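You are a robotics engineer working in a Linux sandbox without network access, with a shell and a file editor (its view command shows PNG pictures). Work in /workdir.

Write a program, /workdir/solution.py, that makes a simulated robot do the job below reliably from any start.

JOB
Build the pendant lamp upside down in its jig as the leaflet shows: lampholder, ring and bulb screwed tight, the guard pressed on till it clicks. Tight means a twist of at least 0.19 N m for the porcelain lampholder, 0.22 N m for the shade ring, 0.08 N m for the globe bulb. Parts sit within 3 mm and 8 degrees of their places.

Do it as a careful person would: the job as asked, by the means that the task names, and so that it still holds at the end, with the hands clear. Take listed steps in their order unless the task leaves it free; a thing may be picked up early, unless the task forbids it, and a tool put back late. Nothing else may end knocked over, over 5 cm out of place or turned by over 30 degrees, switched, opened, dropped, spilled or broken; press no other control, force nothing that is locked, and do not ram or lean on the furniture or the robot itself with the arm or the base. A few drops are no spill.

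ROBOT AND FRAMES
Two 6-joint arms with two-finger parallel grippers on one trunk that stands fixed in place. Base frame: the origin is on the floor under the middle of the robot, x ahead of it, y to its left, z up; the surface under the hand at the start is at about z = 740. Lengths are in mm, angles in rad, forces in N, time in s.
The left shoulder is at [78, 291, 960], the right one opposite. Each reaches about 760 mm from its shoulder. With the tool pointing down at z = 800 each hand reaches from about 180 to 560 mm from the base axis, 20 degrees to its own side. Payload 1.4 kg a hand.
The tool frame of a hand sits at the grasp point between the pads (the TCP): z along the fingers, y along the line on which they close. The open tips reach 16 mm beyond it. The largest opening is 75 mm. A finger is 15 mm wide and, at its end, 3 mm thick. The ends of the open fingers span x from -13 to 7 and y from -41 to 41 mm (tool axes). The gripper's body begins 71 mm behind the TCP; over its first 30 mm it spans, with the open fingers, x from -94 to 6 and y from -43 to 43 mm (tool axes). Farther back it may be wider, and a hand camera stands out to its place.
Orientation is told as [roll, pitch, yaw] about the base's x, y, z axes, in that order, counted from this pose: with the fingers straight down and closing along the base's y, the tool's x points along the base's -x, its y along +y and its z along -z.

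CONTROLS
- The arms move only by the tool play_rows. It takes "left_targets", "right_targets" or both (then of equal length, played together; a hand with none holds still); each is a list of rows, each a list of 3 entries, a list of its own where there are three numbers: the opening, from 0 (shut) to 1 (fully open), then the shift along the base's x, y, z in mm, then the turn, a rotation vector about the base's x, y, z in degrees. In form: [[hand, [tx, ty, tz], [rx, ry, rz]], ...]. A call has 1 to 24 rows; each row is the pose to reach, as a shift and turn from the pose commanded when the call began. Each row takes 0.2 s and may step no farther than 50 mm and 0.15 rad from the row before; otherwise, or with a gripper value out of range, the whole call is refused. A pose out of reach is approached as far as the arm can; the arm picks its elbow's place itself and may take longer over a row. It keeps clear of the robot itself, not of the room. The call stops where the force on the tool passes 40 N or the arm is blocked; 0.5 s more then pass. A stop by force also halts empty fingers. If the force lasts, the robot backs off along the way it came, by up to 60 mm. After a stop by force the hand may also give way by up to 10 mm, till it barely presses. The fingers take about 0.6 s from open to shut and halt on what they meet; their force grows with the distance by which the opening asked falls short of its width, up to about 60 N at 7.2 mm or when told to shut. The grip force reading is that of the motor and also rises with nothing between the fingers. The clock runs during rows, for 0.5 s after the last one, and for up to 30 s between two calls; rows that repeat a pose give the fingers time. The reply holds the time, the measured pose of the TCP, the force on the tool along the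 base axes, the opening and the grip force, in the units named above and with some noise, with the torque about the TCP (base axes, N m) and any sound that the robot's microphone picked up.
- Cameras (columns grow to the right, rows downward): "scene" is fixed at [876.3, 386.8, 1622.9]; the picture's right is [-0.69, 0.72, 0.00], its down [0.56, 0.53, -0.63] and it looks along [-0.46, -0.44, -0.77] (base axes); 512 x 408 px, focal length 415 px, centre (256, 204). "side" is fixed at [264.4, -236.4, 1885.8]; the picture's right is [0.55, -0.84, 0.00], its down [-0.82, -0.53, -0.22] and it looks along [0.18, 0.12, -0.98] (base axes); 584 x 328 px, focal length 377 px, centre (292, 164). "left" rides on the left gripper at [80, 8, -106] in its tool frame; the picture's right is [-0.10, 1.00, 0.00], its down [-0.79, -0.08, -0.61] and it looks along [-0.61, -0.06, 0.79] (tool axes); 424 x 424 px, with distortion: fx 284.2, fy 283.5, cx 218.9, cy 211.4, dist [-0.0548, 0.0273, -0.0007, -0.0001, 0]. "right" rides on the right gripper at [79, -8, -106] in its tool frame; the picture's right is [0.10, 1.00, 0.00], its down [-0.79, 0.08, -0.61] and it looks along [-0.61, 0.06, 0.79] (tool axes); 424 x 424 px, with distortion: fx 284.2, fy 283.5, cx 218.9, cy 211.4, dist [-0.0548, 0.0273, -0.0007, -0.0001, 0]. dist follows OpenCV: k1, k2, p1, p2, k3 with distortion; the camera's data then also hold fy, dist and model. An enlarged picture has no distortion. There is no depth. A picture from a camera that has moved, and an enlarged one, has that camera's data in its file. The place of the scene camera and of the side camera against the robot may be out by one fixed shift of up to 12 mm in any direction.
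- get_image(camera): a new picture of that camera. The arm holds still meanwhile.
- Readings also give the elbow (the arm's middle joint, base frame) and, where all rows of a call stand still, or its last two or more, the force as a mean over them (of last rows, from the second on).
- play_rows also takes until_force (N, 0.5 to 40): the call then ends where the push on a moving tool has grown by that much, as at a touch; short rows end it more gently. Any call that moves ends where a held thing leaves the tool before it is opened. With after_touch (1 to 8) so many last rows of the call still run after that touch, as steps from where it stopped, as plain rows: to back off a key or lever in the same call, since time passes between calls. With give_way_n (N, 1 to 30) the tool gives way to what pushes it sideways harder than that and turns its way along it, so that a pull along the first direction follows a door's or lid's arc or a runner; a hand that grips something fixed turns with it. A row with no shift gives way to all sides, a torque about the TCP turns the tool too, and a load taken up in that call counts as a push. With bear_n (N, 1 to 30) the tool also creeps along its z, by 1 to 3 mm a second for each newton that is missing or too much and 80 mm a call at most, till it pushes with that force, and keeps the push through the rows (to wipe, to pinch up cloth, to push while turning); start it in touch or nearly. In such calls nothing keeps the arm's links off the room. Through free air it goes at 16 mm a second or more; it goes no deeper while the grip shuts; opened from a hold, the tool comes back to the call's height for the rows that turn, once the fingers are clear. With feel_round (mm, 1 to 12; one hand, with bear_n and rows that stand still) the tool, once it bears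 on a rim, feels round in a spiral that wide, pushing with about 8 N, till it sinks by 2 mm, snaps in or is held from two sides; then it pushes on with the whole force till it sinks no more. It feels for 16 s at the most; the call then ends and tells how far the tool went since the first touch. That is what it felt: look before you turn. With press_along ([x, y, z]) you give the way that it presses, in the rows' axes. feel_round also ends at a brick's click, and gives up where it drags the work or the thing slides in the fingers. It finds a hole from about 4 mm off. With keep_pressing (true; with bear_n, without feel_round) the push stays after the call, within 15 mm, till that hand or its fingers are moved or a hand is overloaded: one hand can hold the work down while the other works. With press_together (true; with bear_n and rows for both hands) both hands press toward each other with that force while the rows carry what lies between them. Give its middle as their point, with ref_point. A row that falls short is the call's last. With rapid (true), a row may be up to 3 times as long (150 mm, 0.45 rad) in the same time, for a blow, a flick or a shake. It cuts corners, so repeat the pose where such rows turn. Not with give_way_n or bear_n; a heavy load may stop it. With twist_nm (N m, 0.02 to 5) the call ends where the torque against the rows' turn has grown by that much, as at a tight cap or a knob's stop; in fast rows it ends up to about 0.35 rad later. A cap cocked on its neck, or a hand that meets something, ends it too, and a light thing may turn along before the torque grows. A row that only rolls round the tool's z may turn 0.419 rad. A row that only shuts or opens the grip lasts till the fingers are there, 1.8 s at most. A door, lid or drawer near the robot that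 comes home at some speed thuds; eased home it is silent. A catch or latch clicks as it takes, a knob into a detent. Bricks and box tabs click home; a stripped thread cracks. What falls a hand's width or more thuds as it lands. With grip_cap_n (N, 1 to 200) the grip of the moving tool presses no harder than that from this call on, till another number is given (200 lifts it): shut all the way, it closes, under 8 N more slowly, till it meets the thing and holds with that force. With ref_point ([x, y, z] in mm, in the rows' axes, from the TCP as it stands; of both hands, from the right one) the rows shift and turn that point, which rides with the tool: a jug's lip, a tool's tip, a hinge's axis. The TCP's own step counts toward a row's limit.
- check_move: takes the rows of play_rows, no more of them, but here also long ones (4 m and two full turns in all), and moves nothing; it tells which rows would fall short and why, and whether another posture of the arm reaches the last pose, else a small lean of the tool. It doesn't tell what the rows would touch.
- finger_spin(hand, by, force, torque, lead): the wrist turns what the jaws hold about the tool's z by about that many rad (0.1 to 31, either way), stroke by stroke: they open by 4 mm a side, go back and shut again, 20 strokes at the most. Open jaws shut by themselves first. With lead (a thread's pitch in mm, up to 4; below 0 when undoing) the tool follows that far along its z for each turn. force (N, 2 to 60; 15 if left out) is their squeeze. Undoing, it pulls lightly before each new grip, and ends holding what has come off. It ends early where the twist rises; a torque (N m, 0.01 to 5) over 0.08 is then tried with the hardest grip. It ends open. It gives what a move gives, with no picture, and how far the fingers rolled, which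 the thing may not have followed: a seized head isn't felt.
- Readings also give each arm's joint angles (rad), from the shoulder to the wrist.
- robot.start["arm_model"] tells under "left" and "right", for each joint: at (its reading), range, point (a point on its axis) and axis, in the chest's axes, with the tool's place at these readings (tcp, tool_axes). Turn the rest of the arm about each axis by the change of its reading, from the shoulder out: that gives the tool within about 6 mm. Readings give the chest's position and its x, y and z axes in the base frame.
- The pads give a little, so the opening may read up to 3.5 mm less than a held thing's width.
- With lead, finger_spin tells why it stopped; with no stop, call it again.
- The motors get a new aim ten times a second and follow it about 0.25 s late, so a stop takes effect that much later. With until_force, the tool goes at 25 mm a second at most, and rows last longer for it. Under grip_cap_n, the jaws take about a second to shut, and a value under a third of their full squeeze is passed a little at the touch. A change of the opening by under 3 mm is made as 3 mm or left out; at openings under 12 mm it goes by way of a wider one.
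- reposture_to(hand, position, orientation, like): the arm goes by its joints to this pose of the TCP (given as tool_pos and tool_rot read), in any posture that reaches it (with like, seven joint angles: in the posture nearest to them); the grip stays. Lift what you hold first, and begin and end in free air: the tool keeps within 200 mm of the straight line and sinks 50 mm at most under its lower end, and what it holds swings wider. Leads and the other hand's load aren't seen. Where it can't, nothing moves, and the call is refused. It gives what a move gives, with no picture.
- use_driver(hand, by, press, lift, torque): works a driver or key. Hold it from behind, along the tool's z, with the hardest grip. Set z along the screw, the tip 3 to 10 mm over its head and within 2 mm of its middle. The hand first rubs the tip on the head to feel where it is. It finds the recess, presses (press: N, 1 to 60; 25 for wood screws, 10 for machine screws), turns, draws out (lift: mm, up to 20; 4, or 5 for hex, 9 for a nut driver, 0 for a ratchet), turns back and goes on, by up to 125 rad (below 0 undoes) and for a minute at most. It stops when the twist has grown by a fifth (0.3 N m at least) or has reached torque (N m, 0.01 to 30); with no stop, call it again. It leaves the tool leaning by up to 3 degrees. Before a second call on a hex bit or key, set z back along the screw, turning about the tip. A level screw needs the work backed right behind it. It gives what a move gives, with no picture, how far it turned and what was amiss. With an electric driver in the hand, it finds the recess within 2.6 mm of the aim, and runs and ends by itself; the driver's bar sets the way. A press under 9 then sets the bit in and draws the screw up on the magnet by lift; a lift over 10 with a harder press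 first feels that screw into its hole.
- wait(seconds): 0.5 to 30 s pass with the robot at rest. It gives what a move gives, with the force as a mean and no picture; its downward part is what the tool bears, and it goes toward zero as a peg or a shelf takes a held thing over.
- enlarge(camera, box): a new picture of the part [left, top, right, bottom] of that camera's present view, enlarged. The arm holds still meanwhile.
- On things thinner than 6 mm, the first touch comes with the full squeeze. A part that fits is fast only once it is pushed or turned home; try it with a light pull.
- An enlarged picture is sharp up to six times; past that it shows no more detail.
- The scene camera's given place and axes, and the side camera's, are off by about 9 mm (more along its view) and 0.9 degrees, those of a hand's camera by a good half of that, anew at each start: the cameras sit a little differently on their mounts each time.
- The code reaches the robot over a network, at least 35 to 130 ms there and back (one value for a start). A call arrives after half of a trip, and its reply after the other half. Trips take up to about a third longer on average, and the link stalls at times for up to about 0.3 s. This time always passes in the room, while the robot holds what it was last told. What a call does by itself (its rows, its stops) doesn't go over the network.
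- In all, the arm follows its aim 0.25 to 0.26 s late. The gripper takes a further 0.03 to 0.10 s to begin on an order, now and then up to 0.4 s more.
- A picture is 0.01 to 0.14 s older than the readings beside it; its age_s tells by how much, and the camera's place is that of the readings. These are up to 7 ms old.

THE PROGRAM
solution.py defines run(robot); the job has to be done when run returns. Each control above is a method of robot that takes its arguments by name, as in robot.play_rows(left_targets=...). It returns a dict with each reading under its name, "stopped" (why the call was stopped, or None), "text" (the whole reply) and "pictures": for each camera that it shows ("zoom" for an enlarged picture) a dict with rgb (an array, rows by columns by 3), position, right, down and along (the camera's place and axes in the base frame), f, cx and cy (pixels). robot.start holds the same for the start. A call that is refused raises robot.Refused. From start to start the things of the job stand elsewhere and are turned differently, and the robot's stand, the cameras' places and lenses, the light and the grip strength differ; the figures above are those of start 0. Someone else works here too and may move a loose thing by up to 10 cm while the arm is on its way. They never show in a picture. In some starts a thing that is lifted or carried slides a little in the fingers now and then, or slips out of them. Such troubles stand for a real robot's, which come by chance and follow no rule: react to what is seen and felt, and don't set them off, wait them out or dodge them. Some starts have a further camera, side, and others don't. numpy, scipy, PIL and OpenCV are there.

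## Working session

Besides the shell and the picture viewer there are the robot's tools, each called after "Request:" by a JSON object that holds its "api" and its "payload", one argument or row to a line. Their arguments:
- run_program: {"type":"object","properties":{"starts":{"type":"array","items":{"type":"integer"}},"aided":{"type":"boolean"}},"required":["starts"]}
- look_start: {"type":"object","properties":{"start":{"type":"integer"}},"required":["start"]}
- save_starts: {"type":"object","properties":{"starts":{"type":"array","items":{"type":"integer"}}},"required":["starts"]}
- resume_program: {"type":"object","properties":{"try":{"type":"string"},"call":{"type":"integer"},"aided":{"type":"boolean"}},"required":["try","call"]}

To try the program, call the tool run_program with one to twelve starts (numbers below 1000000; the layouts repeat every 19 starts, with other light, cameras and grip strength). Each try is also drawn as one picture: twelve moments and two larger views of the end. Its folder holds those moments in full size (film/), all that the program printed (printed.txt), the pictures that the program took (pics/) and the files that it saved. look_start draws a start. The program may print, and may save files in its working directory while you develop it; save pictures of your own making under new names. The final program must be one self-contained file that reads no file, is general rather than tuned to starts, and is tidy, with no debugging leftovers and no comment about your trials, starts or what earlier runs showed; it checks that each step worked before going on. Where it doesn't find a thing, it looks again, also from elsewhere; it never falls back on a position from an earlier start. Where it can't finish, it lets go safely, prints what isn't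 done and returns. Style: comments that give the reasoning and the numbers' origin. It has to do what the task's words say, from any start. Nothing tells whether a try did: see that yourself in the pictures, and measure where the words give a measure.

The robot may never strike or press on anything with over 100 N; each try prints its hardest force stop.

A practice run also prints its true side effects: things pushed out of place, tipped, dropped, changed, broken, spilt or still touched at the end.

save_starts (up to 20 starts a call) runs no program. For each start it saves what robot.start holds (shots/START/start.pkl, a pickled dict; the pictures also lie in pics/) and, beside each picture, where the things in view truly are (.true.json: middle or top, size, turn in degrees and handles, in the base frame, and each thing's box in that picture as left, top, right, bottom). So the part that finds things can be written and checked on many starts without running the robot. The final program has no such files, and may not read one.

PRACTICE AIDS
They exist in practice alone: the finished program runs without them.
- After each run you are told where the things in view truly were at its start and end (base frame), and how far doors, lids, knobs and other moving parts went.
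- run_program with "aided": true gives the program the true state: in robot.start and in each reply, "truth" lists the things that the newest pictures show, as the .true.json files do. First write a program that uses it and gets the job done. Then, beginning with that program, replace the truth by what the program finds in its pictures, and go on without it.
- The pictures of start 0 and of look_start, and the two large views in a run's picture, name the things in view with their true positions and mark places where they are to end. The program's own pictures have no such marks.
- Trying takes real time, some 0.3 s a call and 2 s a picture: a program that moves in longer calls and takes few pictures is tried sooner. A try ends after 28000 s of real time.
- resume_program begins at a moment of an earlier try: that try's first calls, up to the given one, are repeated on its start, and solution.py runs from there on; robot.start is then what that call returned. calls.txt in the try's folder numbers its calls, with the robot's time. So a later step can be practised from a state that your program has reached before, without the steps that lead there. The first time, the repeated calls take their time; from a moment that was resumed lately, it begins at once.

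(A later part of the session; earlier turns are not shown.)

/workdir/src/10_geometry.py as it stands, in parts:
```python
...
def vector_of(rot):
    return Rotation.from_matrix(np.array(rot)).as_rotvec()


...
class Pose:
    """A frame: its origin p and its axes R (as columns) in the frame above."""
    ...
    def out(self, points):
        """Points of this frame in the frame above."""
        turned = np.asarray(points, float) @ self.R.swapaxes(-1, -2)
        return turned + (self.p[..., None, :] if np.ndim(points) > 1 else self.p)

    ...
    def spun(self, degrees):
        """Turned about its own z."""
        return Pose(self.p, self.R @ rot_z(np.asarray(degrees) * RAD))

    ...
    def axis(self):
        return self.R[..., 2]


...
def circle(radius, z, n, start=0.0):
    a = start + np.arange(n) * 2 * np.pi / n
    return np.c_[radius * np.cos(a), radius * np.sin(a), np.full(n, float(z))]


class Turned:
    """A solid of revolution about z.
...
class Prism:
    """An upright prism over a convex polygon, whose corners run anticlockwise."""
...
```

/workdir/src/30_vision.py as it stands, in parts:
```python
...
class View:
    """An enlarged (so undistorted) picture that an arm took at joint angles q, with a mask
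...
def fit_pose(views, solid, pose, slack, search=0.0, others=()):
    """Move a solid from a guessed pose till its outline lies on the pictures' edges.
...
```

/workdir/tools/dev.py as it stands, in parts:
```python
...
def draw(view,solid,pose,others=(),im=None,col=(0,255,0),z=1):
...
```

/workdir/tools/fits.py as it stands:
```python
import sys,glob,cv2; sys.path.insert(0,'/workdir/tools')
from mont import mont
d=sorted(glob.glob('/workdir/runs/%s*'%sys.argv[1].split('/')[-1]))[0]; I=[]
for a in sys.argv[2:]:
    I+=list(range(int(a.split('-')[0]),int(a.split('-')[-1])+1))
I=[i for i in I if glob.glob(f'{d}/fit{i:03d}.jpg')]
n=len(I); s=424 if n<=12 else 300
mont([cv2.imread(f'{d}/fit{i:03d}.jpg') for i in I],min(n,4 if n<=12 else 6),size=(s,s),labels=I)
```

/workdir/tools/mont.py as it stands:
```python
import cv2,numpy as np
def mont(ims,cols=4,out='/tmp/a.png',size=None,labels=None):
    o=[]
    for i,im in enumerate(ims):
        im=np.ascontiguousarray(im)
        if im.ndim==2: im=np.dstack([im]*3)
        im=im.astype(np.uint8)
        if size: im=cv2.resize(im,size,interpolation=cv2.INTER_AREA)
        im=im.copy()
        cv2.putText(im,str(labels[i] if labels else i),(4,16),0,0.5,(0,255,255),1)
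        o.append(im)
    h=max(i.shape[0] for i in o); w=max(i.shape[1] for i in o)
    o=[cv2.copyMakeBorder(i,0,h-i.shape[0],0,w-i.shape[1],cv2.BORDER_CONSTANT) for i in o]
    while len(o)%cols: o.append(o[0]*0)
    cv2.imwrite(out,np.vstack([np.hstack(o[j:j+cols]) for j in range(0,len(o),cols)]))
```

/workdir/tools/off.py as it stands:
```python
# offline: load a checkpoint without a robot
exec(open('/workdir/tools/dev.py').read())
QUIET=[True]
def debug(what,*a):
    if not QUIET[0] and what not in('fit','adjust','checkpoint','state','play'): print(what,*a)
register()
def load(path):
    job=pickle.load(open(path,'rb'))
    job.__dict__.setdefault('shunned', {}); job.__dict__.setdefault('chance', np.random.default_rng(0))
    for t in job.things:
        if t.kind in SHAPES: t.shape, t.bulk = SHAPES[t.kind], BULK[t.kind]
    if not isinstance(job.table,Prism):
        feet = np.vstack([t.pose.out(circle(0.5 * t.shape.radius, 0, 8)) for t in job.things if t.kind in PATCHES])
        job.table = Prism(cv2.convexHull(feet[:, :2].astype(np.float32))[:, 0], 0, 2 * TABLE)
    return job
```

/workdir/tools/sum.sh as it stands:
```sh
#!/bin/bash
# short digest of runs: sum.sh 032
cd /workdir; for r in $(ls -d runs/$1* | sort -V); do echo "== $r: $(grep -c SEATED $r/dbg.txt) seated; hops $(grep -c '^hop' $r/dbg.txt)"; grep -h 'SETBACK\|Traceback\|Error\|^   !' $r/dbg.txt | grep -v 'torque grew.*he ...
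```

Request:
{"api": "run_program", "payload": {
  "starts": [8,9,10,11,12,13,14,15,16,17,18]
}}

```text
start 8: the simulator could not run this start; take another

start 9: the program ran to its end; ended at 1430 s after 587 calls; force stops 0; side effects: none; picture: runs/033_start9/film.png
truly, at the start (base frame, mm): socket cup middle [412.0, 139.0, 770.0], turned -174.0 degrees; shade gasket middle [686.0, -288.0, 744.0], turned -94.0 degrees; dome shade middle [564.0, -16.0, 777.0], turned -4.0 degrees; shade gasket middle [404.0, -478.0, 744.0], turned -120.0 degrees; porcelain lampholder middle [501.0, 237.0, 769.0], turned -49.0 degrees; shade ring middle [417.0, -637.0, 747.0], turned -109.0 degrees; globe bulb middle [409.0, -265.0, 759.0], turned 104.0 degrees; wire guard middle [633.0, -531.0, 771.0], turned 88.0 degrees; parts block middle [405.0, -20.0, 755.0], turned -90.0 degrees
truly, at the end (base frame, mm): socket cup middle [560.0, -270.0, 792.0], turned 89.0 degrees; shade gasket middle [560.0, -271.0, 842.0], turned -96.0 degrees; dome shade middle [560.0, -271.0, 873.0], turned -56.0 degrees; shade gasket middle [560.0, -270.0, 831.0], turned -123.0 degrees; porcelain lampholder middle [560.0, -270.0, 835.0], turned -67.0 degrees; shade ring middle [560.0, -270.0, 853.0], turned -106.0 degrees; globe bulb middle [560.0, -270.0, 883.0], turned 173.0 degrees; wire guard middle [560.0, -271.0, 934.0], turned 91.0 degrees
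The lamp is built.

start 10: the program ran to its end; ended at 1470 s after 589 calls; force stops 0; side effects: none; picture: runs/033_start10/film.png
truly, at the start (base frame, mm): socket cup middle [402.0, -207.0, 770.0], turned 44.0 degrees; shade gasket middle [335.0, -264.0, 744.0], turned -72.0 degrees; dome shade middle [594.0, 83.0, 777.0], turned -19.0 degrees; shade gasket middle [347.0, -403.0, 744.0], turned -127.0 degrees; porcelain lampholder middle [329.0, 190.0, 769.0], turned 6.0 degrees; shade ring middle [359.0, -625.0, 747.0], turned -92.0 degrees; globe bulb middle [624.0, -147.0, 759.0], turned 136.0 degrees; wire guard middle [552.0, -409.0, 771.0], turned -122.0 degrees; parts block middle [355.0, 30.0, 755.0], turned -90.0 degrees
truly, at the end (base frame, mm): socket cup middle [510.0, -220.0, 792.0], turned 27.0 degrees; shade gasket middle [510.0, -221.0, 831.0], turned -73.0 degrees; dome shade middle [511.0, -220.0, 873.0], turned -26.0 degrees; shade gasket middle [510.0, -220.0, 842.0], turned -128.0 degrees; porcelain lampholder middle [510.0, -220.0, 835.0], turned -176.0 degrees; shade ring middle [510.0, -220.0, 853.0], turned -87.0 degrees; globe bulb middle [510.0, -220.0, 883.0], turned 59.0 degrees; wire guard middle [511.0, -220.0, 934.0], turned -121.0 degrees; oak floor sample middle [350.0, 820.0, 748.0], turned -98.0 degrees
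The lamp is built.

start 11: the program ran to its end; ended at 1348 s after 545 calls; force stops 0; side effects: none; picture: runs/033_start11/film.png
truly, at the start (base frame, mm): socket cup middle [360.0, -223.0, 770.0], turned -165.0 degrees; shade gasket middle [430.0, -334.0, 744.0], turned -151.0 degrees; dome shade middle [612.0, -83.0, 777.0], turned -91.0 degrees; shade gasket middle [403.0, -487.0, 744.0], turned -76.0 degrees; porcelain lampholder middle [439.0, 158.0, 769.0], turned -115.0 degrees; shade ring middle [382.0, -659.0, 747.0], turned -67.0 degrees; globe bulb middle [438.0, -259.0, 759.0], turned 165.0 degrees; wire guard middle [592.0, -525.0, 771.0], turned -75.0 degrees; parts block middle [405.0, -20.0, 755.0], turned -90.0 degrees
truly, at the end (base frame, mm): socket cup middle [560.0, -270.0, 792.0], turned -152.0 degrees; shade gasket middle [561.0, -271.0, 842.0], turned -147.0 degrees; dome shade middle [560.0, -270.0, 873.0], turned -91.0 degrees; shade gasket middle [560.0, -270.0, 831.0], turned -72.0 degrees; porcelain lampholder middle [560.0, -270.0, 835.0], turned 84.0 degrees; shade ring middle [560.0, -270.0, 853.0], turned -75.0 degrees; globe bulb middle [560.0, -270.0, 883.0], turned 158.0 degrees; wire guard middle [560.0, -270.0, 934.0], turned -72.0 degrees; oak floor sample middle [400.0, 770.0, 748.0], turned -98.0 degrees
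The lamp is built.

start 12: the program ran to its end; ended at 1370 s after 561 calls; force stops 0; side effects: none; picture: runs/033_start12/film.png
truly, at the start (base frame, mm): socket cup middle [352.0, -325.0, 770.0], turned -137.0 degrees; shade gasket middle [568.0, -319.0, 744.0], turned 119.0 degrees; dome shade middle [611.0, 88.0, 777.0], turned -7.0 degrees; shade gasket middle [306.0, -433.0, 744.0], turned -114.0 degrees; porcelain lampholder middle [359.0, 186.0, 769.0], turned 113.0 degrees; shade ring middle [306.0, -693.0, 747.0], turned -107.0 degrees; globe bulb middle [549.0, -211.0, 759.0], turned -149.0 degrees; wire guard middle [509.0, -541.0, 771.0], turned 146.0 degrees; parts block middle [305.0, -20.0, 755.0], turned -90.0 degrees
truly, at the end (base frame, mm): socket cup middle [460.0, -270.0, 792.0], turned -153.0 degrees; shade gasket middle [460.0, -270.0, 831.0], turned 96.0 degrees; dome shade middle [460.0, -269.0, 873.0], turned -8.0 degrees; shade gasket middle [460.0, -270.0, 842.0], turned -115.0 degrees; porcelain lampholder middle [460.0, -270.0, 835.0], turned -66.0 degrees; shade ring middle [460.0, -270.0, 853.0], turned -109.0 degrees; globe bulb middle [460.0, -270.0, 883.0], turned 169.0 degrees; wire guard middle [460.0, -269.0, 934.0], turned 147.0 degrees; oak floor sample middle [300.0, 770.0, 748.0], turned -98.0 degrees
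truly, parts that move: brown mailer right inner wall turns from 90 (shut) to 0 (open) degrees: 0 at the start, 0 to 0 on the way, 0 at the end
The lamp is built.

start 13: the simulator could not run this start; take another

start 14: the program ran to its end; ended at 1346 s after 676 calls; force stops 1, the hardest at 45 N; side effects: none; picture: runs/033_start14/film.png
truly, at the start (base frame, mm): socket cup middle [380.0, -299.0, 770.0], turned -19.0 degrees; shade gasket middle [530.0, -540.0, 744.0], turned 134.0 degrees; dome shade middle [742.0, -155.0, 777.0], turned -58.0 degrees; shade gasket middle [407.0, -203.0, 744.0], turned 90.0 degrees; porcelain lampholder middle [679.0, 39.0, 769.0], turned -98.0 degrees; shade ring middle [350.0, -398.0, 747.0], turned 84.0 degrees; globe bulb middle [520.0, -239.0, 759.0], turned 0.0 degrees; wire guard middle [291.0, -636.0, 771.0], turned -144.0 degrees; parts block middle [555.0, -88.0, 755.0], turned -135.0 degrees
truly, at the end (base frame, mm): socket cup middle [488.0, -375.0, 792.0], turned -79.0 degrees; shade gasket middle [489.0, -375.0, 859.0], turned 137.0 degrees; dome shade middle [487.0, -376.0, 873.0], turned -59.0 degrees; shade gasket middle [488.0, -375.0, 831.0], turned -78.0 degrees; porcelain lampholder middle [488.0, -375.0, 835.0], turned -122.0 degrees; shade ring middle [350.0, -398.0, 747.0], turned 84.0 degrees; globe bulb middle [397.0, -255.0, 759.0], turned 19.0 degrees; wire guard middle [291.0, -636.0, 771.0], turned -144.0 degrees
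Setback: the gasket has slipped out of the fingers.
Setback: the gasket isn't on its seat.
Setback: the gasket isn't on its seat.
Setback: the gasket isn't to be seen.
Setback: the gasket isn't to be seen.
Setback: the gasket isn't to be seen.
Giving up: the gasket couldn't be fitted. Not done: gasket, ring, bulb, guard

start 15: the program ran to its end; ended at 1632 s after 675 calls; force stops 0; side effects: none; picture: runs/033_start15/film.png
truly, at the start (base frame, mm): socket cup middle [545.0, 171.0, 770.0], turned 117.0 degrees; shade gasket middle [671.0, -348.0, 744.0], turned -24.0 degrees; dome shade middle [570.0, 8.0, 777.0], turned -83.0 degrees; shade gasket middle [561.0, -388.0, 744.0], turned 86.0 degrees; porcelain lampholder middle [397.0, 194.0, 769.0], turned -11.0 degrees; shade ring middle [390.0, -596.0, 747.0], turned -75.0 degrees; globe bulb middle [446.0, -330.0, 759.0], turned -165.0 degrees; wire guard middle [566.0, -570.0, 771.0], turned -83.0 degrees; parts block middle [405.0, -20.0, 755.0], turned -90.0 degrees
truly, at the end (base frame, mm): socket cup middle [560.0, -270.0, 792.0], turned 29.0 degrees; shade gasket middle [560.0, -270.0, 831.0], turned -15.0 degrees; dome shade middle [559.0, -270.0, 873.0], turned -79.0 degrees; shade gasket middle [560.0, -270.0, 842.0], turned 95.0 degrees; porcelain lampholder middle [560.0, -270.0, 835.0], turned -154.0 degrees; shade ring middle [560.0, -270.0, 853.0], turned -77.0 degrees; globe bulb middle [560.0, -270.0, 883.0], turned 171.0 degrees; wire guard middle [559.0, -270.0, 934.0], turned -79.0 degrees; oak floor sample middle [400.0, 770.0, 748.0], turned -98.0 degrees
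Setback: the cup isn't in the fingers as it should be.
Setback: the cup has shifted too far in the fingers.
The lamp is built.

start 16: the simulator could not run this start; take another

start 17: the program ran to its end; ended at 1434 s after 606 calls; force stops 1, the hardest at 46 N; side effects: none; picture: runs/033_start17/film.png
truly, at the start (base frame, mm): socket cup middle [542.0, 228.0, 770.0], turned -38.0 degrees; shade gasket middle [342.0, 87.0, 744.0], turned -5.0 degrees; dome shade middle [573.0, 478.0, 777.0], turned 111.0 degrees; shade gasket middle [354.0, -129.0, 744.0], turned -105.0 degrees; porcelain lampholder middle [345.0, 535.0, 769.0], turned -108.0 degrees; shade ring middle [327.0, -282.0, 747.0], turned -88.0 degrees; globe bulb middle [423.0, 253.0, 759.0], turned 142.0 degrees; wire guard middle [530.0, -156.0, 771.0], turned 170.0 degrees; parts block middle [355.0, 380.0, 755.0], turned -90.0 degrees
truly, at the end (base frame, mm): socket cup middle [510.0, 130.0, 792.0], turned -93.0 degrees; shade gasket middle [510.0, 129.0, 831.0], turned -145.0 degrees; dome shade middle [510.0, 129.0, 873.0], turned 61.0 degrees; shade gasket middle [510.0, 130.0, 842.0], turned -60.0 degrees; porcelain lampholder middle [510.0, 130.0, 835.0], turned -129.0 degrees; shade ring middle [510.0, 130.0, 853.0], turned -134.0 degrees; globe bulb middle [510.0, 130.0, 883.0], turned 179.0 degrees; wire guard middle [510.0, 129.0, 934.0], turned 170.0 degrees; parts block middle [355.0, 380.0, 755.0], turned -90.0 degrees
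Setback: the bulb doesn't stand on its thread.
The lamp is built.

start 18: the program ran to its end; ended at 1601 s after 676 calls; force stops 0; side effects: none; picture: runs/033_start18/film.png
truly, at the start (base frame, mm): socket cup middle [348.0, -230.0, 770.0], turned 57.0 degrees; shade gasket middle [385.0, -312.0, 744.0], turned -1.0 degrees; dome shade middle [554.0, -96.0, 777.0], turned -15.0 degrees; shade gasket middle [346.0, -510.0, 744.0], turned -99.0 degrees; porcelain lampholder middle [485.0, 141.0, 769.0], turned 39.0 degrees; shade ring middle [364.0, -689.0, 747.0], turned -58.0 degrees; globe bulb middle [354.0, 146.0, 759.0], turned 130.0 degrees; wire guard middle [559.0, -627.0, 771.0], turned -16.0 degrees; parts block middle [355.0, -70.0, 755.0], turned -90.0 degrees
truly, at the end (base frame, mm): socket cup middle [510.0, -320.0, 792.0], turned 27.0 degrees; shade gasket middle [510.0, -321.0, 842.0], turned 139.0 degrees; dome shade middle [510.0, -321.0, 873.0], turned -76.0 degrees; shade gasket middle [510.0, -321.0, 831.0], turned -100.0 degrees; porcelain lampholder middle [510.0, -320.0, 835.0], turned -113.0 degrees; shade ring middle [510.0, -320.0, 853.0], turned -63.0 degrees; globe bulb middle [510.0, -320.0, 883.0], turned 169.0 degrees; wire guard middle [510.0, -321.0, 934.0], turned -15.0 degrees
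truly, parts that move: brown mailer right inner wall turns from 90 (shut) to 0 (open) degrees: 0 at the start, 0 to 0 on the way, 0 at the end; brown mailer right wall top turns from 90 (shut) to 0 (open) degrees: 0 at the start, 0 to 0 on the way, 0 at the end; brown mailer right front ear turns from 90 (shut) to 0 (open) degrees: -0 at the start, -0 to -0 on the way, -0 at the end
Setback: the cup isn't where it was.
Setback: the cup has shifted too far in the fingers.
Setback: the gasket isn't where it was.
Setback: the fingers closed to 0 mm on the gasket.
The lamp is built.
```

```bash
cd /workdir; tools/sum.sh 033 130 8; grep -h DROP runs/033*/dbg.txt
```

```text
== runs/033_start8: 4 seated; hops 5
== runs/033_start9: 8 seated; hops 10
== runs/033_start10: 8 seated; hops 10
== runs/033_start11: 8 seated; hops 9
== runs/033_start12: 8 seated; hops 10
== runs/033_start13: 3 seated; hops 4
== runs/033_start14: 4 seated; hops 9
      1    ! right stopped: stopped in row 7 (right hand): the held thing left the tool; the commanded pose is now the measured one | hear
      1 SETBACK the gasket has slipped out of the fingers
      1    ! right stopped: stopped in row 3 (right hand): the force on the tool passed its limit at 45 N (the readings are from after the
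      2 SETBACK the gasket isn't on its seat
      3 SETBACK the gasket isn't to be seen
== runs/033_start15: 8 seated; hops 14
      1 SETBACK the cup isn't in the fingers as it should be
      1 SETBACK the cup has shifted too far in the fingers
== runs/033_start16: 3 seated; hops 5
      1 SETBACK the fingers closed to 0 mm on the gasket
== runs/033_start17: 8 seated; hops 11
      1    ! left stopped: stopped in row 2 (left hand): the force on the tool passed its limit at 46 N (the readings are from after the s
      1 SETBACK the bulb doesn't stand on its thread
== runs/033_start18: 8 seated; hops 15
      1 SETBACK the cup isn't where it was
      1 SETBACK the cup has shifted too far in the fingers
      1 SETBACK the gasket isn't where it was
      1 SETBACK the fingers closed to 0 mm on the gasket
DROP gasket [ 401.3 -206.   777.2]
```

```bash
cd /workdir && for n in 8 13 16; do echo "== $n"; ls -la --time-style=full-iso runs/033_start$n | grep -v "fit0" | awk '{print $5,$7,$9}' | tr '\n' ';' | cut -c1-900; echo; tail -7 runs/033_start$n/dbg.txt | cut -c1-200; done; free -m
```

```text
== 8
  ;4096 02:16:04.930926264 .;4096 02:00:52.930882664 ..;20480 02:17:12.562929497 .link;13826 02:16:28.390927385 dbg.txt;4096 02:17:12.126929476 pics;0 02:00:23.574881261 printed.txt;88797 02:00:23.266268183 solution.py;7879031 02:06:20.240930016 state_0_0_on.pkl;7878366 02:05:27.965992791 state_0_built.pkl;7879033 02:07:05.768936658 state_1_0_on.pkl;7878548 02:06:21.040906738 state_1_built.pkl;7878760 02:11:05.136992634 state_2_0_on.pkl;7878560 02:10:33.566336390 state_2_built.pkl;7878831 02:12:02.072050704 state_3_0_on.pkl;7878567 02:11:20.041830564 state_3_built.pkl;7878574 02:12:03.128584178 state_4_built.pkl;

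fit#66 right gasket 1.0 449 [ 384.9 -351.2  741.2] [ 0.2 -0.1 57.3]
grip gasket 6.9 39.1
fit#67 right gasket 0.99 347 [ 388.  -351.1  775.8] [ 0.4 -0.1 57.3]
hold gasket [ 0.3 24.5 13.4] [ 3.1 23.9 12.6] [ 0.1  0.  57.3]
bring 0.5602325267042627 0
fit#68 right gasket 0.99 353 [ 555.5 -286.2  899.6] [ 0.6  0.6 57.3]
hold gasket [ 1.1 24.7 13.6] [ 0.3 24.5 13.4] [ 0.2  0.3 57.3]
== 13
  ;4096 02:16:31.602927539 .;4096 02:00:52.930882664 ..;20480 02:22:26.470944504 .link;11974 02:18:35.666933470 dbg.txt;4096 02:12:34.197908915 pics;0 02:00:35.944429895 printed.txt;88797 02:00:35.498842851 solution.py;7879026 02:07:13.763482741 state_0_0_on.pkl;7878362 02:06:23.929958623 state_0_built.pkl;7879033 02:07:47.803342384 state_1_0_on.pkl;7878543 02:07:14.472174667 state_1_built.pkl;7878752 02:11:52.702258582 state_2_0_on.pkl;7878553 02:11:13.572645144 state_2_built.pkl;7878563 02:12:06.499555891 state_3_built.pkl;

grip gasket 6.4 12.3
fit#60 right gasket 0.99 378 [ 205.2 -341.6  775.1] [-0.1  0.3 57.3]
hold gasket [  0.3 -24.9  13. ] [  3.1 -23.8  13.4] [-0.3 -0.1 57.3]
bring 1.0 0
fit#61 right gasket 0.99 383 [ 486.  -252.7  777.9] [-0.3  0.2 57.3]
hold gasket [  0.3 -24.8  12.7] [  0.3 -24.9  13. ] [-0.2 -0.  57.3]
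set down [-0.1 -0.1 -0.3] [ 0.8 -0.6  5.9]
== 16
  ;4096 02:16:36.986927796 .;4096 02:00:52.930882664 ..;20480 02:12:38.202916381 .link;11746 02:16:37.138927803 dbg.txt;4096 02:12:38.174916379 pics;51 02:11:35.566913386 printed.txt;88797 02:00:22.205350073 solution.py;7879077 02:06:51.671392081 state_0_0_on.pkl;7878417 02:06:16.153919756 state_0_built.pkl;7879256 02:08:05.685538441 state_1_0_on.pkl;7878594 02:06:52.502094529 state_1_built.pkl;7879195 02:12:19.125200905 state_2_1_on.pkl;7878783 02:11:25.964869140 state_2_built.pkl;7878998 02:16:36.992068626 state_3_built.pkl;

push19 [-0.4  0.2 19.4] t 725.9 tool [ 487.9 -242.6  872.1] part  F [0.4 0.9 1.4] Fm [0.4 0.3 1.9] M [-0.1  0.   0. ] w 45.5 0.1 stop None 
push12 [-0.1 -0.7 11.4] t 727.1 tool [ 488.2 -243.5  864. ] part  F [-1.9 -0.1  1.2] Fm [-2.9  0.1  0.7] M [ 0.  0. -0.] w 45.5 0.1 stop None 
push5 [-0.8  0.6  4. ] t 728.2 tool [ 487.5 -242.2  856.6] part  F [ 1.8 -0.2  0.4] Fm [2.5 0.  1. ] M [0.  0.1 0. ] w 45.5 0.1 stop None 
push-2 [ 1.5  0.  -0.8] t 729.6 tool [ 489.8 -242.8  851.8] part  F [ 0.2 -0.2  1.2] Fm [-0.3  0.2  1.6] M [-0.1  0.   0. ] w 45.5 0.1 stop None 
fit#66 right gasket 0.98 201 [ 488.  -241.8  828.4] [-0.6 -0.1 57.3]
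SEATED gasket [ 1.3 -0.6  1.4] [-0.6 -0.1 57.3]
CHECKPOINT 3_built after call 314
               total        used        free      shared  buff/cache   available
Mem:            3984         362        2651          13        1207        3622
Swap:              0           0           0
```

```bash
cd /workdir && for n in 033_start15 033_start18 032_start3; do echo "== $n"; awk '/CHECKPOINT 0_built/{f=1} /CHECKPOINT 1_built/{f=0} f' runs/$n/dbg.txt | grep -v "^turn\|^sight" | head -19 | cut -c1-130; done; for n in 032_start7 033_start16 033_start18; do echo "== $n"; grep -B4 -A5 "closed to 0" runs/$n/dbg.txt | cut -c1-130; done
```

```text
== 033_start15
CHECKPOINT 0_built after call 119
hop cup right 0 60 1.54 None
fit#30 right cup 0.94 365 [542.6 175.1 742. ] [ 0.4 -0.5 57.3]
fit#31 right cup 0.92 256 [543.8 174.2 742. ] [ 0.6 -0.5 57.3]
grip cup 53.0 34.5
fit#32 right cup 0.92 212 [542.6 170.9 773.7] [ 1.  -0.5 57.3]
hold cup [-5.6 -0.1  0.2] [-4.6  0.8  0.2] [ 0.  -0.4 57.3]
bring 0.7443665102516448 35
fit#33 right cup 0.93 212 [ 560.6 -265.3  819.2] [ 0.7 -0.3 57.3]
hold cup [-5.6 -0.3  0.1] [-5.6 -0.1  0.2] [-0.1 -0.  57.3]
fit#34 right jig 0.86 215 [ 562.4 -269.3  740.6] [-0.1  0.1 57.3]
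fit#35 right cup 0.92 209 [ 561.8 -268.9  798. ] [ 0.1  0.1 57.3]
hold cup [-5.5 -0.2  0. ] [-5.6 -0.3  0.1] [-0.   0.1 57.3]
fit#36 right cup 0.42 125 [ 566.4 -273.9  776.8] [-2.9  4.8 57. ]
fit#37 right cup 0.64 139 [ 560.6 -265.1  773.4] [  6.9 -11.4  55.7]
lowered [ 8.2 -7.7  8.7] [-2.4  3.9 57.1]
fit#38 right cup 0.41 152 [ 559.8 -266.4  803. ] [ 1.3 -0.  57.3]
fit#39 right cup 0.58 171 [ 554.5 -259.1  804. ] [ 10.8 -12.3  54.9]
SETBACK the cup isn't in the fingers as it should be
== 033_start18
CHECKPOINT 0_built after call 116
hop cup right 0 20 1.0 None
fit#30 right cup 0.21 270 [ 360.4 -226.2  740. ] [-0.2 -0.8 57.3]
SETBACK the cup isn't where it was
fit#31 right cup 0.96 289 [ 470.1 -141.6  766.7] [-56.6   8.8   0.1]
hop cup right 1 -60 2.54 (array([ 325.2, -222.9,  767. ]), array([-0.2, -1. ,  0. ]))
fit#32 right cup 0.99 354 [ 470.3 -143.7  766.6] [-56.6   8.9  -0. ]
fit#33 right cup 0.96 322 [ 469.9 -142.5  766.2] [-56.6   8.7  -0.1]
grip cup 52.8 34.3
fit#34 right cup 0.97 393 [ 464.2 -143.3  795.2] [-56.6   8.9   1.3]
hold cup [0.2 0.3 9.4] [-0.3 -0.3  9.3] [ 0.  -0.1 57.3]
bring 1.0 4
fit#35 right cup 0.98 405 [ 331.1 -222.6  808.3] [-13.5 -55.7  -0.7]
hold cup [ 0.6 -1.   8.6] [0.2 0.3 9.4] [-0.2  0.  57.3]
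set down [ 1.6 -0.2  0.1] [-2.4 -0.4  4.6]
hop cup right 0 50 1.07 None
fit#36 right cup 0.93 349 [ 323.6 -223.4  767.5] [-13.8 -55.6  -0.5]
fit#37 right cup 0.88 278 [ 323.5 -223.   766.9] [-13.7 -55.6  -0.1]
grip cup 53.5 34.0
== 032_start3
CHECKPOINT 0_built after call 122
hop cup right 0 60 1.09 None
fit#30 right cup 0.95 269 [ 386.8 -244.4  768.5] [  7.8 -56.8  -0.5]
fit#31 right cup 0.93 270 [ 386.5 -243.1  768.6] [  8.1 -56.7  -0.5]
grip cup 52.9 34.6
fit#32 right cup 0.9 219 [ 387.1 -245.   800.9] [  8.1 -56.7  -0.3]
hold cup [-2.3 -0.7  1.6] [-0.9 -0.5  2. ] [-0.2  0.1 57.3]
bring 1.0 1
fit#33 right cup 0.92 220 [ 545.6 -275.7  818.7] [ 0.6 -0.1 57.3]
hold cup [-3.7  0.7  1. ] [-2.3 -0.7  1.6] [-0.1 -0.2 57.3]
fit#34 right jig 0.83 221 [ 546.4 -277.8  739.9] [-0.3  0.  57.3]
fit#35 right cup 0.92 222 [ 545.4 -277.2  797.1] [ 0.2  0.1 57.3]
hold cup [-3.7  0.5  0.7] [-3.7  0.7  1. ] [ 0.2  0.2 57.3]
fit#36 right cup 0.44 152 [ 552.4 -279.4  776.7] [-0.6  3.5 57.2]
fit#37 right cup 0.96 153 [ 545.2 -274.   775. ] [  7.6 -10.4  55.8]
hold cup [-3.9 -0.4  0.3] [-3.7  0.5  0.7] [15.8  1.1 55.1]
lowered [-1.   3.7 13.1] [  7.6 -10.4  55.8]
fit#38 right cup 0.94 192 [ 542.7 -268.5  807.4] [  8.5 -12.3  55.3]
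hold cup [-3.8 -0.4  0.2] [-3.9 -0.4  0.3] [ 0.1 -0.1 57.3]
== 032_start7
hop gasket right 0 10 1.24 None
fit#51 right gasket 0.99 485 [ 257.4 -309.5  740.4] [ 0.1 -0.2 57.3]
fit#52 right gasket 0.99 442 [ 256.8 -310.2  740.7] [ 0.2 -0.1 57.3]
grip gasket 0.0 4.1
SETBACK the fingers closed to 0 mm on the gasket
fit#53 right gasket 0.99 378 [ 255.1 -309.8  740.5] [ 0.  -0.2 57.3]
hop gasket right 0 10 1.29 None
fit#54 right gasket 0.99 486 [ 256.  -308.9  740.8] [ 0.3  0.5 57.3]
fit#55 right gasket 1.0 456 [ 255.6 -309.5  740.6] [ 0.3  0.5 57.3]
grip gasket 6.2 12.7
== 033_start16
hop gasket right 0 10 1.36 None
fit#55 right gasket 1.0 478 [ 379.6 -377.7  740.7] [-0.1 -0.1 57.3]
fit#56 right gasket 1.0 462 [ 379.2 -377.9  740.3] [-0.  -0.  57.3]
grip gasket 0.0 15.1
SETBACK the fingers closed to 0 mm on the gasket
fit#57 right gasket 1.0 382 [ 377.4 -380.9  740.3] [-0.2  0.2 57.3]
hop gasket right 0 10 1.42 None
fit#58 right gasket 1.0 475 [ 378.1 -380.4  740.7] [ 0.4  0.4 57.3]
fit#59 right gasket 1.0 463 [ 378.  -380.2  740.6] [ 0.3  0.4 57.3]
grip gasket 5.8 9.9
== 033_start18
hop gasket right 0 10 1.52 None
fit#92 right gasket 1.0 476 [ 368.4 -409.4  740.7] [ 0.2  0.5 57.3]
fit#93 right gasket 1.0 438 [ 368.  -409.3  740.4] [ 0.3  0.4 57.3]
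grip gasket 0.0 10.8
SETBACK the fingers closed to 0 mm on the gasket
fit#94 right gasket 0.99 379 [ 368.5 -407.5  740.7] [-0.4  0.1 57.3]
hop gasket right 0 30 1.64 None
fit#95 right gasket 1.0 451 [ 368.9 -405.9  740.3] [ 0.   0.4 57.3]
fit#96 right gasket 1.0 437 [ 368.6 -406.1  740.4] [ 0.1  0.4 57.3]
grip gasket 5.9 13.1
```

```bash
cd /workdir && echo; grep -B12 -A16 "SETBACK the bulb" runs/033_start17/dbg.txt | cut -c1-190; grep -B6 -A3 "passed its limit" runs/033_start14/dbg.txt | cut -c1-220
```

```text
fit#99 left bulb 0.69 176 [515.9 141.9 879.6] [ 1.8 -0.3 57.3]
fit#100 left bulb 0.81 168 [524.2 140.2 879.7] [-7.5  1.4 56.8]
hold bulb [ 0.2 -0.5  0.9] [-1.2  0.2  2.5] [-7.4  1.5 56.8]
h21 [ 0.7  0.1 21.7] t 1163.1 tool [518.6 142.5 935.9] part [519.1 141.7 872.7] F [-3.5  0.7 -0.6] Fm [-4.4  1.5 -0.8] M [ 0. -0.  0.] w 45.8 14.8 stop None stops so far: 1, the hardest at 4
h14 [ 0.3 -0.6 14.4] t 1164.8 tool [518.5 141.7 928.6] part [518.8 141.  865.4] F [-1.   0.7  0.9] Fm [ 0.  -0.3  1.5] M [ 0.  0. -0.] w 45.8 14.7 stop None stops so far: 1, the hardest at 4
h7 [ 1.3 -2.1  8.3] t 1166.4 tool [518.8 140.  922.6] part [519.7 139.5 859.3] F [ 1.2 -1.1  1.7] Fm [ 2.2 -0.1  1.7] M [ 0.   0.1 -0.1] w 45.8 15.1 stop None stops so far: 1, the hardest at
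h0 [4.7 0.1 2.7] t 1168.0 tool [521.4 142.8 916.9] part [523.1 141.7 853.7] F [-1.8 -0.5 -1. ] Fm [-1.6 -0.3  0.7] M [-0.  -0.1  0.1] w 45.8 14.9 stop None stops so far: 1, the hardest at 46
fit#101 left bulb 0.93 105 [522.1 142.1 854.4] [ 1.3  0.3 57.3]
hold bulb [-1.3  0.   1.6] [ 0.2 -0.5  0.9] [ 2.5 -0.2 57.2]
lowered [3.6 0.5 3.4] [ 1.3  0.3 57.3]
CHECKPOINT 6_0_on after call 497
fit#102 left bulb 0.83 175 [521.4 140.  852.2] [-13.1   2.9  55.7]
SETBACK the bulb doesn't stand on its thread
fit#103 left bulb 0.83 171 [521.5 140.1 852.3] [-13.3   2.8  55.7]
hop bulb left 0 25 1.0 None
fit#104 left bulb 0.97 156 [522.3 141.5 852.3] [-14.3   3.4  55.4]
fit#105 left bulb 0.9 170 [522.2 142.6 852.9] [-14.6   3.3  55.3]
grip bulb 45.8 14.1
fit#106 left bulb 0.87 175 [521.6 141.5 885.9] [-14.    4.5  55.4]
hold bulb [-2.  -0.4  3.4] [-1.2  0.7  3.8] [ 0.6  1.3 57.3]
bring 1.0 0
fit#107 left bulb 0.84 173 [518.8 140.9 903.8] [-1.3  0.2 57.3]
hold bulb [-1.3  0.   3. ] [-2.  -0.4  3.4] [-1.1  0.  57.3]
fit#108 left lampholder 0.91 98 [520.  142.7 806.3] [-0.3  0.2 57.3]
sight lampholder [1.3 1.3 0.3]
fit#109 left bulb 0.93 177 [519.7 142.4 876.4] [ 0.4 -0.1 57.3]
hold bulb [-1.6  0.1  3.1] [-1.3  0.   3. ] [ 0.4 -0.1 57.3]
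h21 [ 0.2 -0.  20.6] t 1199.7 tool [517.3 142.6 936.5] part [519.9 142.9 871.9] F [-1.5 -0.1 -1.2] Fm [ 1.  -0.3 -0.9] M [-0.  0.  0.] w 45.8 13.7 stop None stops so far: 1, the hardest at 4
h14 [ 0.9 -0.4 15.9] t 1201.3 tool [517.9 142.3 931.8] part [520.6 142.5 867.2] F [0.3 0.3 0.5] Fm [ 0.5 -0.1  1.1] M [-0.   0.1 -0. ] w 45.8 14.0 stop None stops so far: 1, the hardest at 4
push46 [-0.1  0.3 45.5] t 682.1 tool [ 482.2 -378.4  898.2] part  F [ 1.3 -0.6  1.1] Fm [ 1.3 -0.4  1.3] M [-0.  0.  0.] w 46.4 0.1 stop None 
push39 [ 0.9  0.3 38.9] t 683.2 tool [ 483.2 -378.3  891.5] part  F [1.4 0.2 0.5] Fm [ 1.5 -0.   1.6] M [-0. -0.  0.] w 46.4 0.0 stop None 
push32 [ 0.3  0.3 32.8] t 684.4 tool [ 482.6 -378.3  885.4] part  F [ 5.  -1.5  1.1] Fm [ 4.8 -1.1  1.3] M [0. 0. 0.] w 46.4 0.1 stop None 
push26 [ 0.3  0.7 29.9] t 685.5 tool [ 482.6 -377.9  882.6] part  F [ 0.2 -0.4  8.2] Fm [-0.  -0.1  9.1] M [0.1 0.1 0. ] w 46.4 0.0 stop None 
push19 [-0.2  1.2 23. ] t 686.7 tool [ 482.1 -377.4  875.7] part  F [-0.7  0.3 17.6] Fm [-0.8  0.4 17.6] M [-0.1  0.1  0. ] w 46.4 0.5 stop None 
push12 [-1.5  1.5 17.4] t 687.8 tool [ 480.8 -377.1  870.1] part  F [-4.8  1.  27.2] Fm [-5.5  1.2 27.8] M [ 0.1  0.2 -0.1] w 46.4 0.4 stop None 
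   ! right stopped: stopped in row 3 (right hand): the force on the tool passed its limit at 45 N (the readings are from after the stop); the commanded pose is now the measured one | heard: None F [-4.2  1.5 14.6] M [-0.
push5 [-0.6  1.7 22.4] t 688.9 tool [ 481.7 -377.   875.1] part  F [-4.2  1.5 14.6] Fm [] M [-0.   0.1 -0.1] w 46.4 0.1 stop in row 3 (right hand): the force on the tool passed its limit  stops so far: 1, the hardest at 
fit#60 right gasket 0.6 101 [ 484.2 -377.3  821. ] [-3.2 -2.5 57.2]
fit#61 right gasket 0.48 200 [ 488.6 -380.2  831.2] [-0.5 -0.1 57.3]
fit#62 right gasket 0 0
```

```bash
cd /workdir && grep -B8 -A2 "passed its limit" runs/033_start17/dbg.txt | cut -c1-260 | head -14; awk '/CHECKPOINT 0_built/{f=1} /CHECKPOINT 1_built/{f=0} f' runs/032_start3/dbg.txt | grep "^turn" | head -9| cut -c1-170;  awk '/CHECKPOINT 0_built/{f=1} /CHECKPOINT 1_built/{f=0} f' runs/033_start15/dbg.txt | grep "^turn\|SETB" | cut -c1-170; python3 tools/fits.py 033_start15 33-40
```

```text
push53 [ 0.2 -0.7 53.8] t 624.5 tool [520.4 141.  905.6] part  F [-2.3  1.7  0.1] Fm [-3.6  2.1  0.5] M [-0.  0.  0.] w 45.8 0.0 stop None 
push46 [-0.9 -0.2 45.9] t 625.7 tool [519.4 141.5 897.6] part  F [ 1.1 -0.1  2.1] Fm [ 2.3 -0.8  1.6] M [-0.   0.  -0.1] w 45.8 0.1 stop None 
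push39 [ 1.6  0.  39.2] t 626.8 tool [521.8 141.7 890.9] part  F [ 1.  -0.4  1.3] Fm [ 2.  -1.   1.7] M [0. 0. 0.] w 45.8 0.0 stop None 
push32 [-0.4  0.3 32.5] t 628.0 tool [519.8 141.9 884.2] part  F [ 5.7 -1.9  1.3] Fm [ 6.5 -2.9  1.4] M [0.1 0.1 0. ] w 45.8 0.2 stop None 
push26 [-0.1 -0.9 26. ] t 629.2 tool [520.1 140.8 877.8] part  F [-1.4  0.2  1.6] Fm [-2.5  1.2  1.8] M [0.  0.  0.1] w 45.8 0.0 stop None 
push19 [-0.5 -0.9 24.1] t 630.4 tool [519.7 140.8 875.8] part  F [ 3.  -1.3  9.5] Fm [ 3.  -1.3 11.2] M [ 0.  0. -0.] w 45.8 0.1 stop None 
push12 [-0.6  0.2 21. ] t 631.7 tool [519.6 141.9 872.7] part  F [-2.6  0.7 23.5] Fm [-2.8  0.8 23.4] M [ 0.1  0.1 -0.1] w 45.8 0.2 stop None 
push5 [-3.2  1.4 11.8] t 633.1 tool [517.  143.1 863.5] part  F [-6.9  1.7 35.2] Fm [-5.   0.9 36.4] M [ 0.1  0.  -0. ] w 45.8 0.2 stop None 
   ! left stopped: stopped in row 2 (left hand): the force on the tool passed its limit at 46 N (the readings are from after the stop); the commanded pose is now the measured one | heard: None F [-0.9 -1.1 15.4] M [ 0.1  0.  -0. ] w 45.8
push-2 [-1.  -0.1 21.6] t 633.9 tool [519.2 141.6 873.3] part  F [-0.9 -1.1 15.4] Fm [] M [ 0.1  0.  -0. ] w 45.8 0.3 stop in row 2 (left hand): the force on the tool passed its limit a stops so far: 1, the hardest at 46 N
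fit#55 left gasket 0.96 254 [517.9 142.6 828.3] [-0.5  0.2 57.3]
SEATED gasket [-0.6  1.   1.3] [-0.5  0.2 57.3]
turn [ 5.1  1.  17.3] t 369.2 tool [ 547.9 -277.2  818.3] part [ 551.2 -276.7  779.2] F [-6.9 -0.8  6.1] Fm [] M [0.  0.2 0.1] w 52.9 34.8 stop None 
turn [ 8.4 -0.9 16.2] t 371.1 tool [ 550.4 -278.3  817.2] part [ 554.5 -278.6  778.1] F [-5.6  0.1  7.9] Fm [] M [-0.   0.3  0.1] w 52.9 33.9 stop None 
turn [ 9.7 -0.8 15.8] t 373.1 tool [ 551.6 -277.8  816.7] part [ 555.8 -278.6  777.7] F [-8.2 -0.1  7.3] Fm [] M [0.  0.2 0.1] w 52.9 34.2 stop None 
turn [ 9.1 -2.5 14.1] t 375.1 tool [ 551.2 -278.5  815. ] part [ 555.3 -280.2  776. ] F [-5.1 -0.9  6.9] Fm [] M [0.  0.1 0.1] w 52.6 32.8 stop None 
turn [ 8.  -3.8 13. ] t 377.1 tool [ 550.6 -279.1  813.9] part [ 554.2 -281.5  774.9] F [-6.1 -1.3  7.3] Fm [] M [-0.   0.2  0.1] w 52.6 32.9 stop None 
turn [ 7.3 -4.4 13.3] t 379.1 tool [ 550.5 -279.2  814.2] part [ 553.5 -282.1  775.2] F [-4.8 -2.7  6.3] Fm [] M [-0.   0.1  0.1] w 52.6 32.9 stop None 
turn [ 6.6 -5.6 13. ] t 381.1 tool [ 550.2 -279.6  813.9] part [ 552.7 -283.3  774.9] F [0.6 1.5 4. ] Fm [] M [0.1 0.1 0. ] w 52.6 33.2 stop None 
turn [ 6.2 -6.  11.7] t 383.1 tool [ 550.2 -279.7  812.6] part [ 552.4 -283.7  773.6] F [-6.4 -3.5  5.9] Fm [] M [0.  0.1 0. ] w 52.6 32.4 stop None 
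turn [-1.   0.8 16.1] t 497.3 tool [ 543.9 -277.8  819.4] part [ 546.6 -277.4  778.3] F [-7.1 -1.   4.1] Fm [] M [0.1 0.  0. ] w 53.3 34.7 stop None 
turn [ 4.   1.7 16.1] t 345.4 tool [ 562.4 -267.6  815.9] part [ 566.2 -267.5  778.7] F [-5.3  0.   6.1] Fm [] M [-0.   0.2  0.1] w 53.0 33.9 stop None 
turn [ 6.6  1.3 15.9] t 347.3 tool [ 564.6 -267.3  815.6] part [ 568.9 -268.   778.4] F [-3.3 -0.2  2.8] Fm [] M [ 0.1 -0.1  0.1] w 53.0 33.6 stop None 
turn [ 7.6  1.1 12.9] t 349.3 tool [ 565.6 -266.8  812.7] part [ 569.9 -268.1  775.5] F [-3.6 -0.9  4. ] Fm [] M [0.  0.  0.1] w 52.8 32.4 stop None 
turn [11.3 -1.5 11.4] t 352.4 tool [ 569.2 -268.4  811.1] part [ 573.6 -270.8  774. ] F [-4.5 -1.4  4.5] Fm [] M [0.  0.1 0.2] w 52.8 31.7 stop None 
turn [10.8 -3.4 10.4] t 354.8 tool [ 568.8 -269.6  810. ] part [ 573.1 -272.6  772.9] F [-6.7 -2.3  8.1] Fm [] M [0.  0.1 0.1] w 52.8 31.7 stop None 
turn [ 9.4 -5.  10.3] t 356.7 tool [ 568.  -270.5  809.9] part [ 571.7 -274.2  772.9] F [-3.2 -3.2  5.7] Fm [] M [ 0.  -0.   0.1] w 52.5 31.5 stop None 
turn [ 7.8 -6.4  9.9] t 358.6 tool [ 566.9 -271.2  809.5] part [ 570.  -275.6  772.4] F [-3.7 -2.3  7.2] Fm [] M [0.  0.  0.1] w 52.5 31.2 stop None 
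SETBACK the cup isn't in the fingers as it should be
turn [ 3.9 -0.3 16.7] t 453.4 tool [ 562.8 -266.5  821. ] part [ 566.1 -267.3  779.3] F [-6.5 -0.1  4.5] Fm [] M [0. 0. 0.] w 53.3 33.2 stop None 
turn [ 6.6 -1.2 16.1] t 455.4 tool [ 565.  -266.7  820.3] part [ 568.7 -268.2  778.6] F [-4.8 -1.9  3. ] Fm [] M [ 0.  -0.   0.1] w 53.3 33.4 stop None 
turn [ 7.7 -2.4 12.2] t 457.4 tool [ 566.  -267.2  816.4] part [ 569.9 -269.3  774.7] F [-2.6 -1.1  4. ] Fm [] M [-0.   0.   0.1] w 53.3 33.6 stop None 
turn [ 8.2 -4.4  9.1] t 458.9 tool [ 566.8 -268.2  813.2] part [ 570.4 -271.3  771.6] F [ 2.6 -0.1 -1.3] Fm [] M [-0.1  0.  -0. ] w 53.3 32.6 stop in row 6 (right hand): 
SETBACK the cup has shifted too far in the fingers
turn [-0.3  0.1 16.3] t 512.5 tool [ 562.1 -267.7  821.6] part [ 562.7 -267.2  779. ] F [ 7.1 -1.3  6.4] Fm [] M [-0.1  0.1  0. ] w 53.3 34.4 stop None 
turn [-0.3  0.5 15.5] t 514.5 tool [ 562.2 -267.2  820.8] part [ 562.7 -266.9  778.2] F [-0.9 -0.1  6.6] Fm [] M [-0. -0.  0.] w 53.3 34.5 stop None 
turn [-0.4  0.1  9. ] t 516.4 tool [ 562.2 -267.5  814.3] part [ 562.6 -267.3  771.6] F [-3.7 -1.   0. ] Fm [] M [0. 0. 0.] w 53.3 34.8 stop None 
```

View /tmp/a.png

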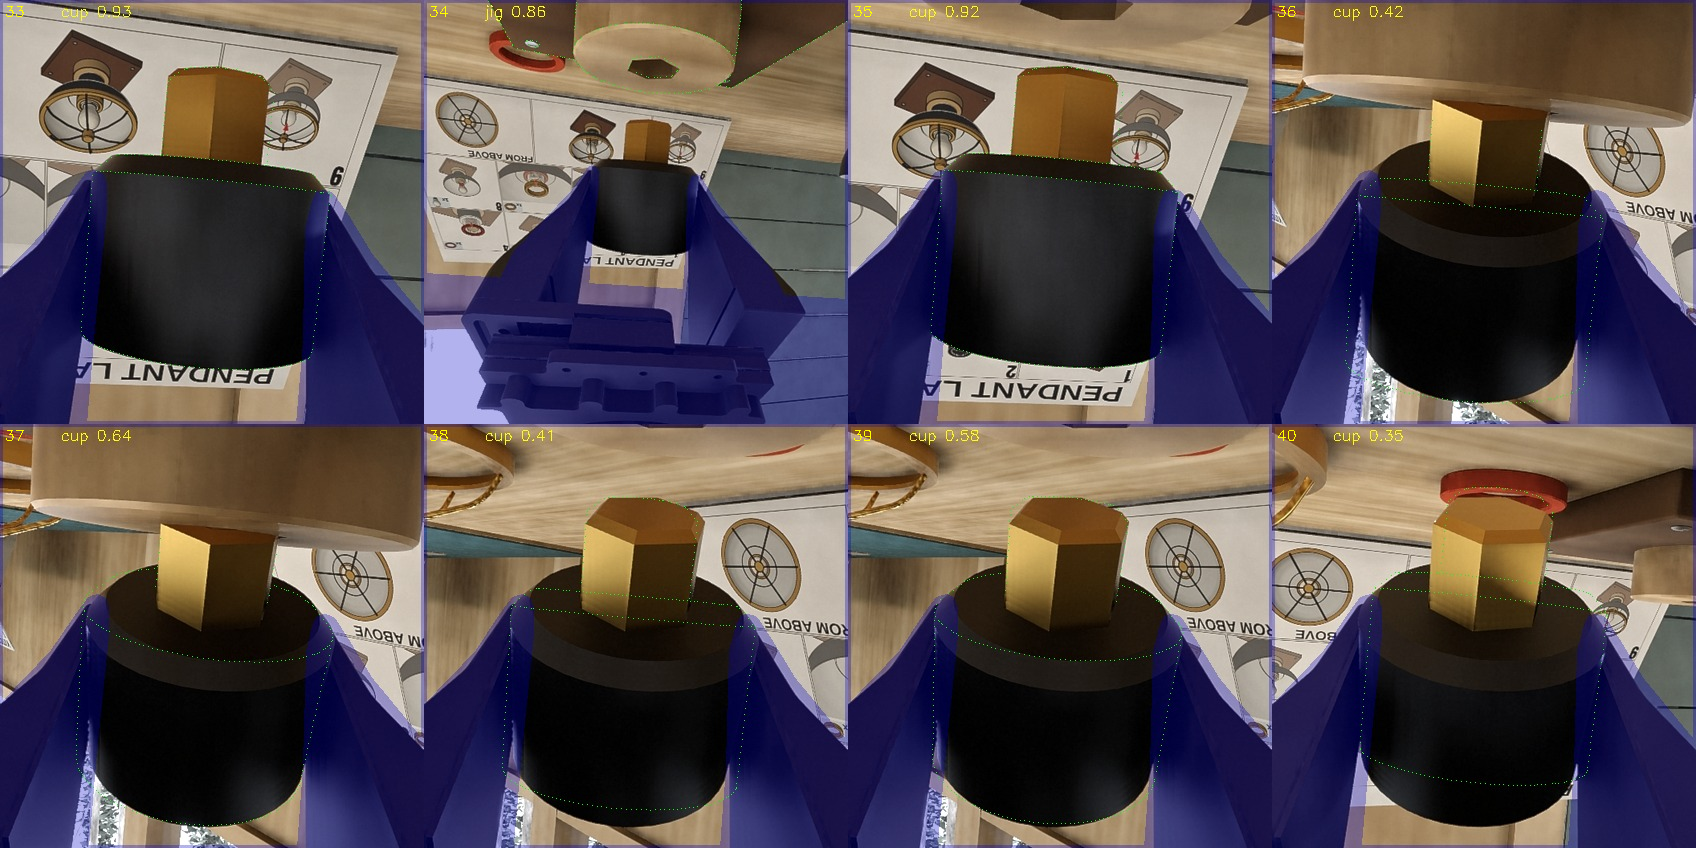

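```bash
cd /workdir && cat > /tmp/t2.py <<'E'
exec(open('/workdir/tools/off.py').read())
import re
class A: pass
def view_of(rec):
    n,kind,rgb,f,centre,cam,free,pose,sup=rec
    a=A(); a.camera=lambda q:Pose(*cam)
    v=View({'rgb':rgb,'f':f,'cx':centre[0]+.5,'cy':centre[1]+.5},a,None); v.free=free
    return v,Pose(*pose)
def recs(run):
    try: return {r[0]:r for r in pickle.load(open(f'/workdir/runs/{run}/fits.pkl','rb'))}
    except Exception: return {}
RUNS=[r.split('/')[-1] for r in sorted(glob.glob('/workdir/runs/03[23]_*'))]
E
cat > /tmp/t3.py <<'E'
exec(open('/tmp/t2.py').read())
NIP=Prism(circle(12.3,0,6),3,20)
ims=[]
for run in RUNS:
    R=recs(run)
    if not R: continue
    L=open(f'/workdir/runs/{run}/dbg.txt').read().split('\n'); out=[]
    for i,l in enumerate(L[:-1]):
        m=re.match(r'fit#(\d+) \w+ cup',l)
        if m and L[i+1].startswith('hold cup') and not L[i+2].startswith('lowered'):
            v,p=view_of(R[int(m[1])])
            if p.axis[2]<.99: continue
            body=Turned([(0,20),(22.7,20),(27,24),(27,60),(0,60)])
            fs=[fit_pose([v],NIP,p.spun(a),[.7,.7,.3,.3,.3,8],0,[(body,p)]) for a in range(0,60,10)]
            sp=[(np.degrees(vector_of(p.R.T@f.pose.R)[2]))%60 for f in fs]; su=[f.support for f in fs]; k=int(np.argmax(su))
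            far=[s for s,a in zip(su,sp) if abs((a-sp[k]+30)%60-30)>7]
            out.append(f'{sp[k]:.0f}({su[k]:.2f}/{max(far+[0]):.2f})')
            if len(out)==3: ims.append(draw(v,NIP,fs[k].pose,[(body,p)]))
    print(run,out[:6])
mont(ims[:12],6,size=(280,280))
E
python3 /tmp/t3.py
```

```text
Traceback (most recent call last):
  File "/tmp/t3.py", line 18, in <module>
    if len(out)==3: ims.append(draw(v,NIP,fs[k].pose,[(body,p)]))
                               ~~~~^^^^^^^^^^^^^^^^^^^^^^^^^^^^^
  File "<string>", line 13, in draw
ValueError: too many values to unpack (expected 2)
```

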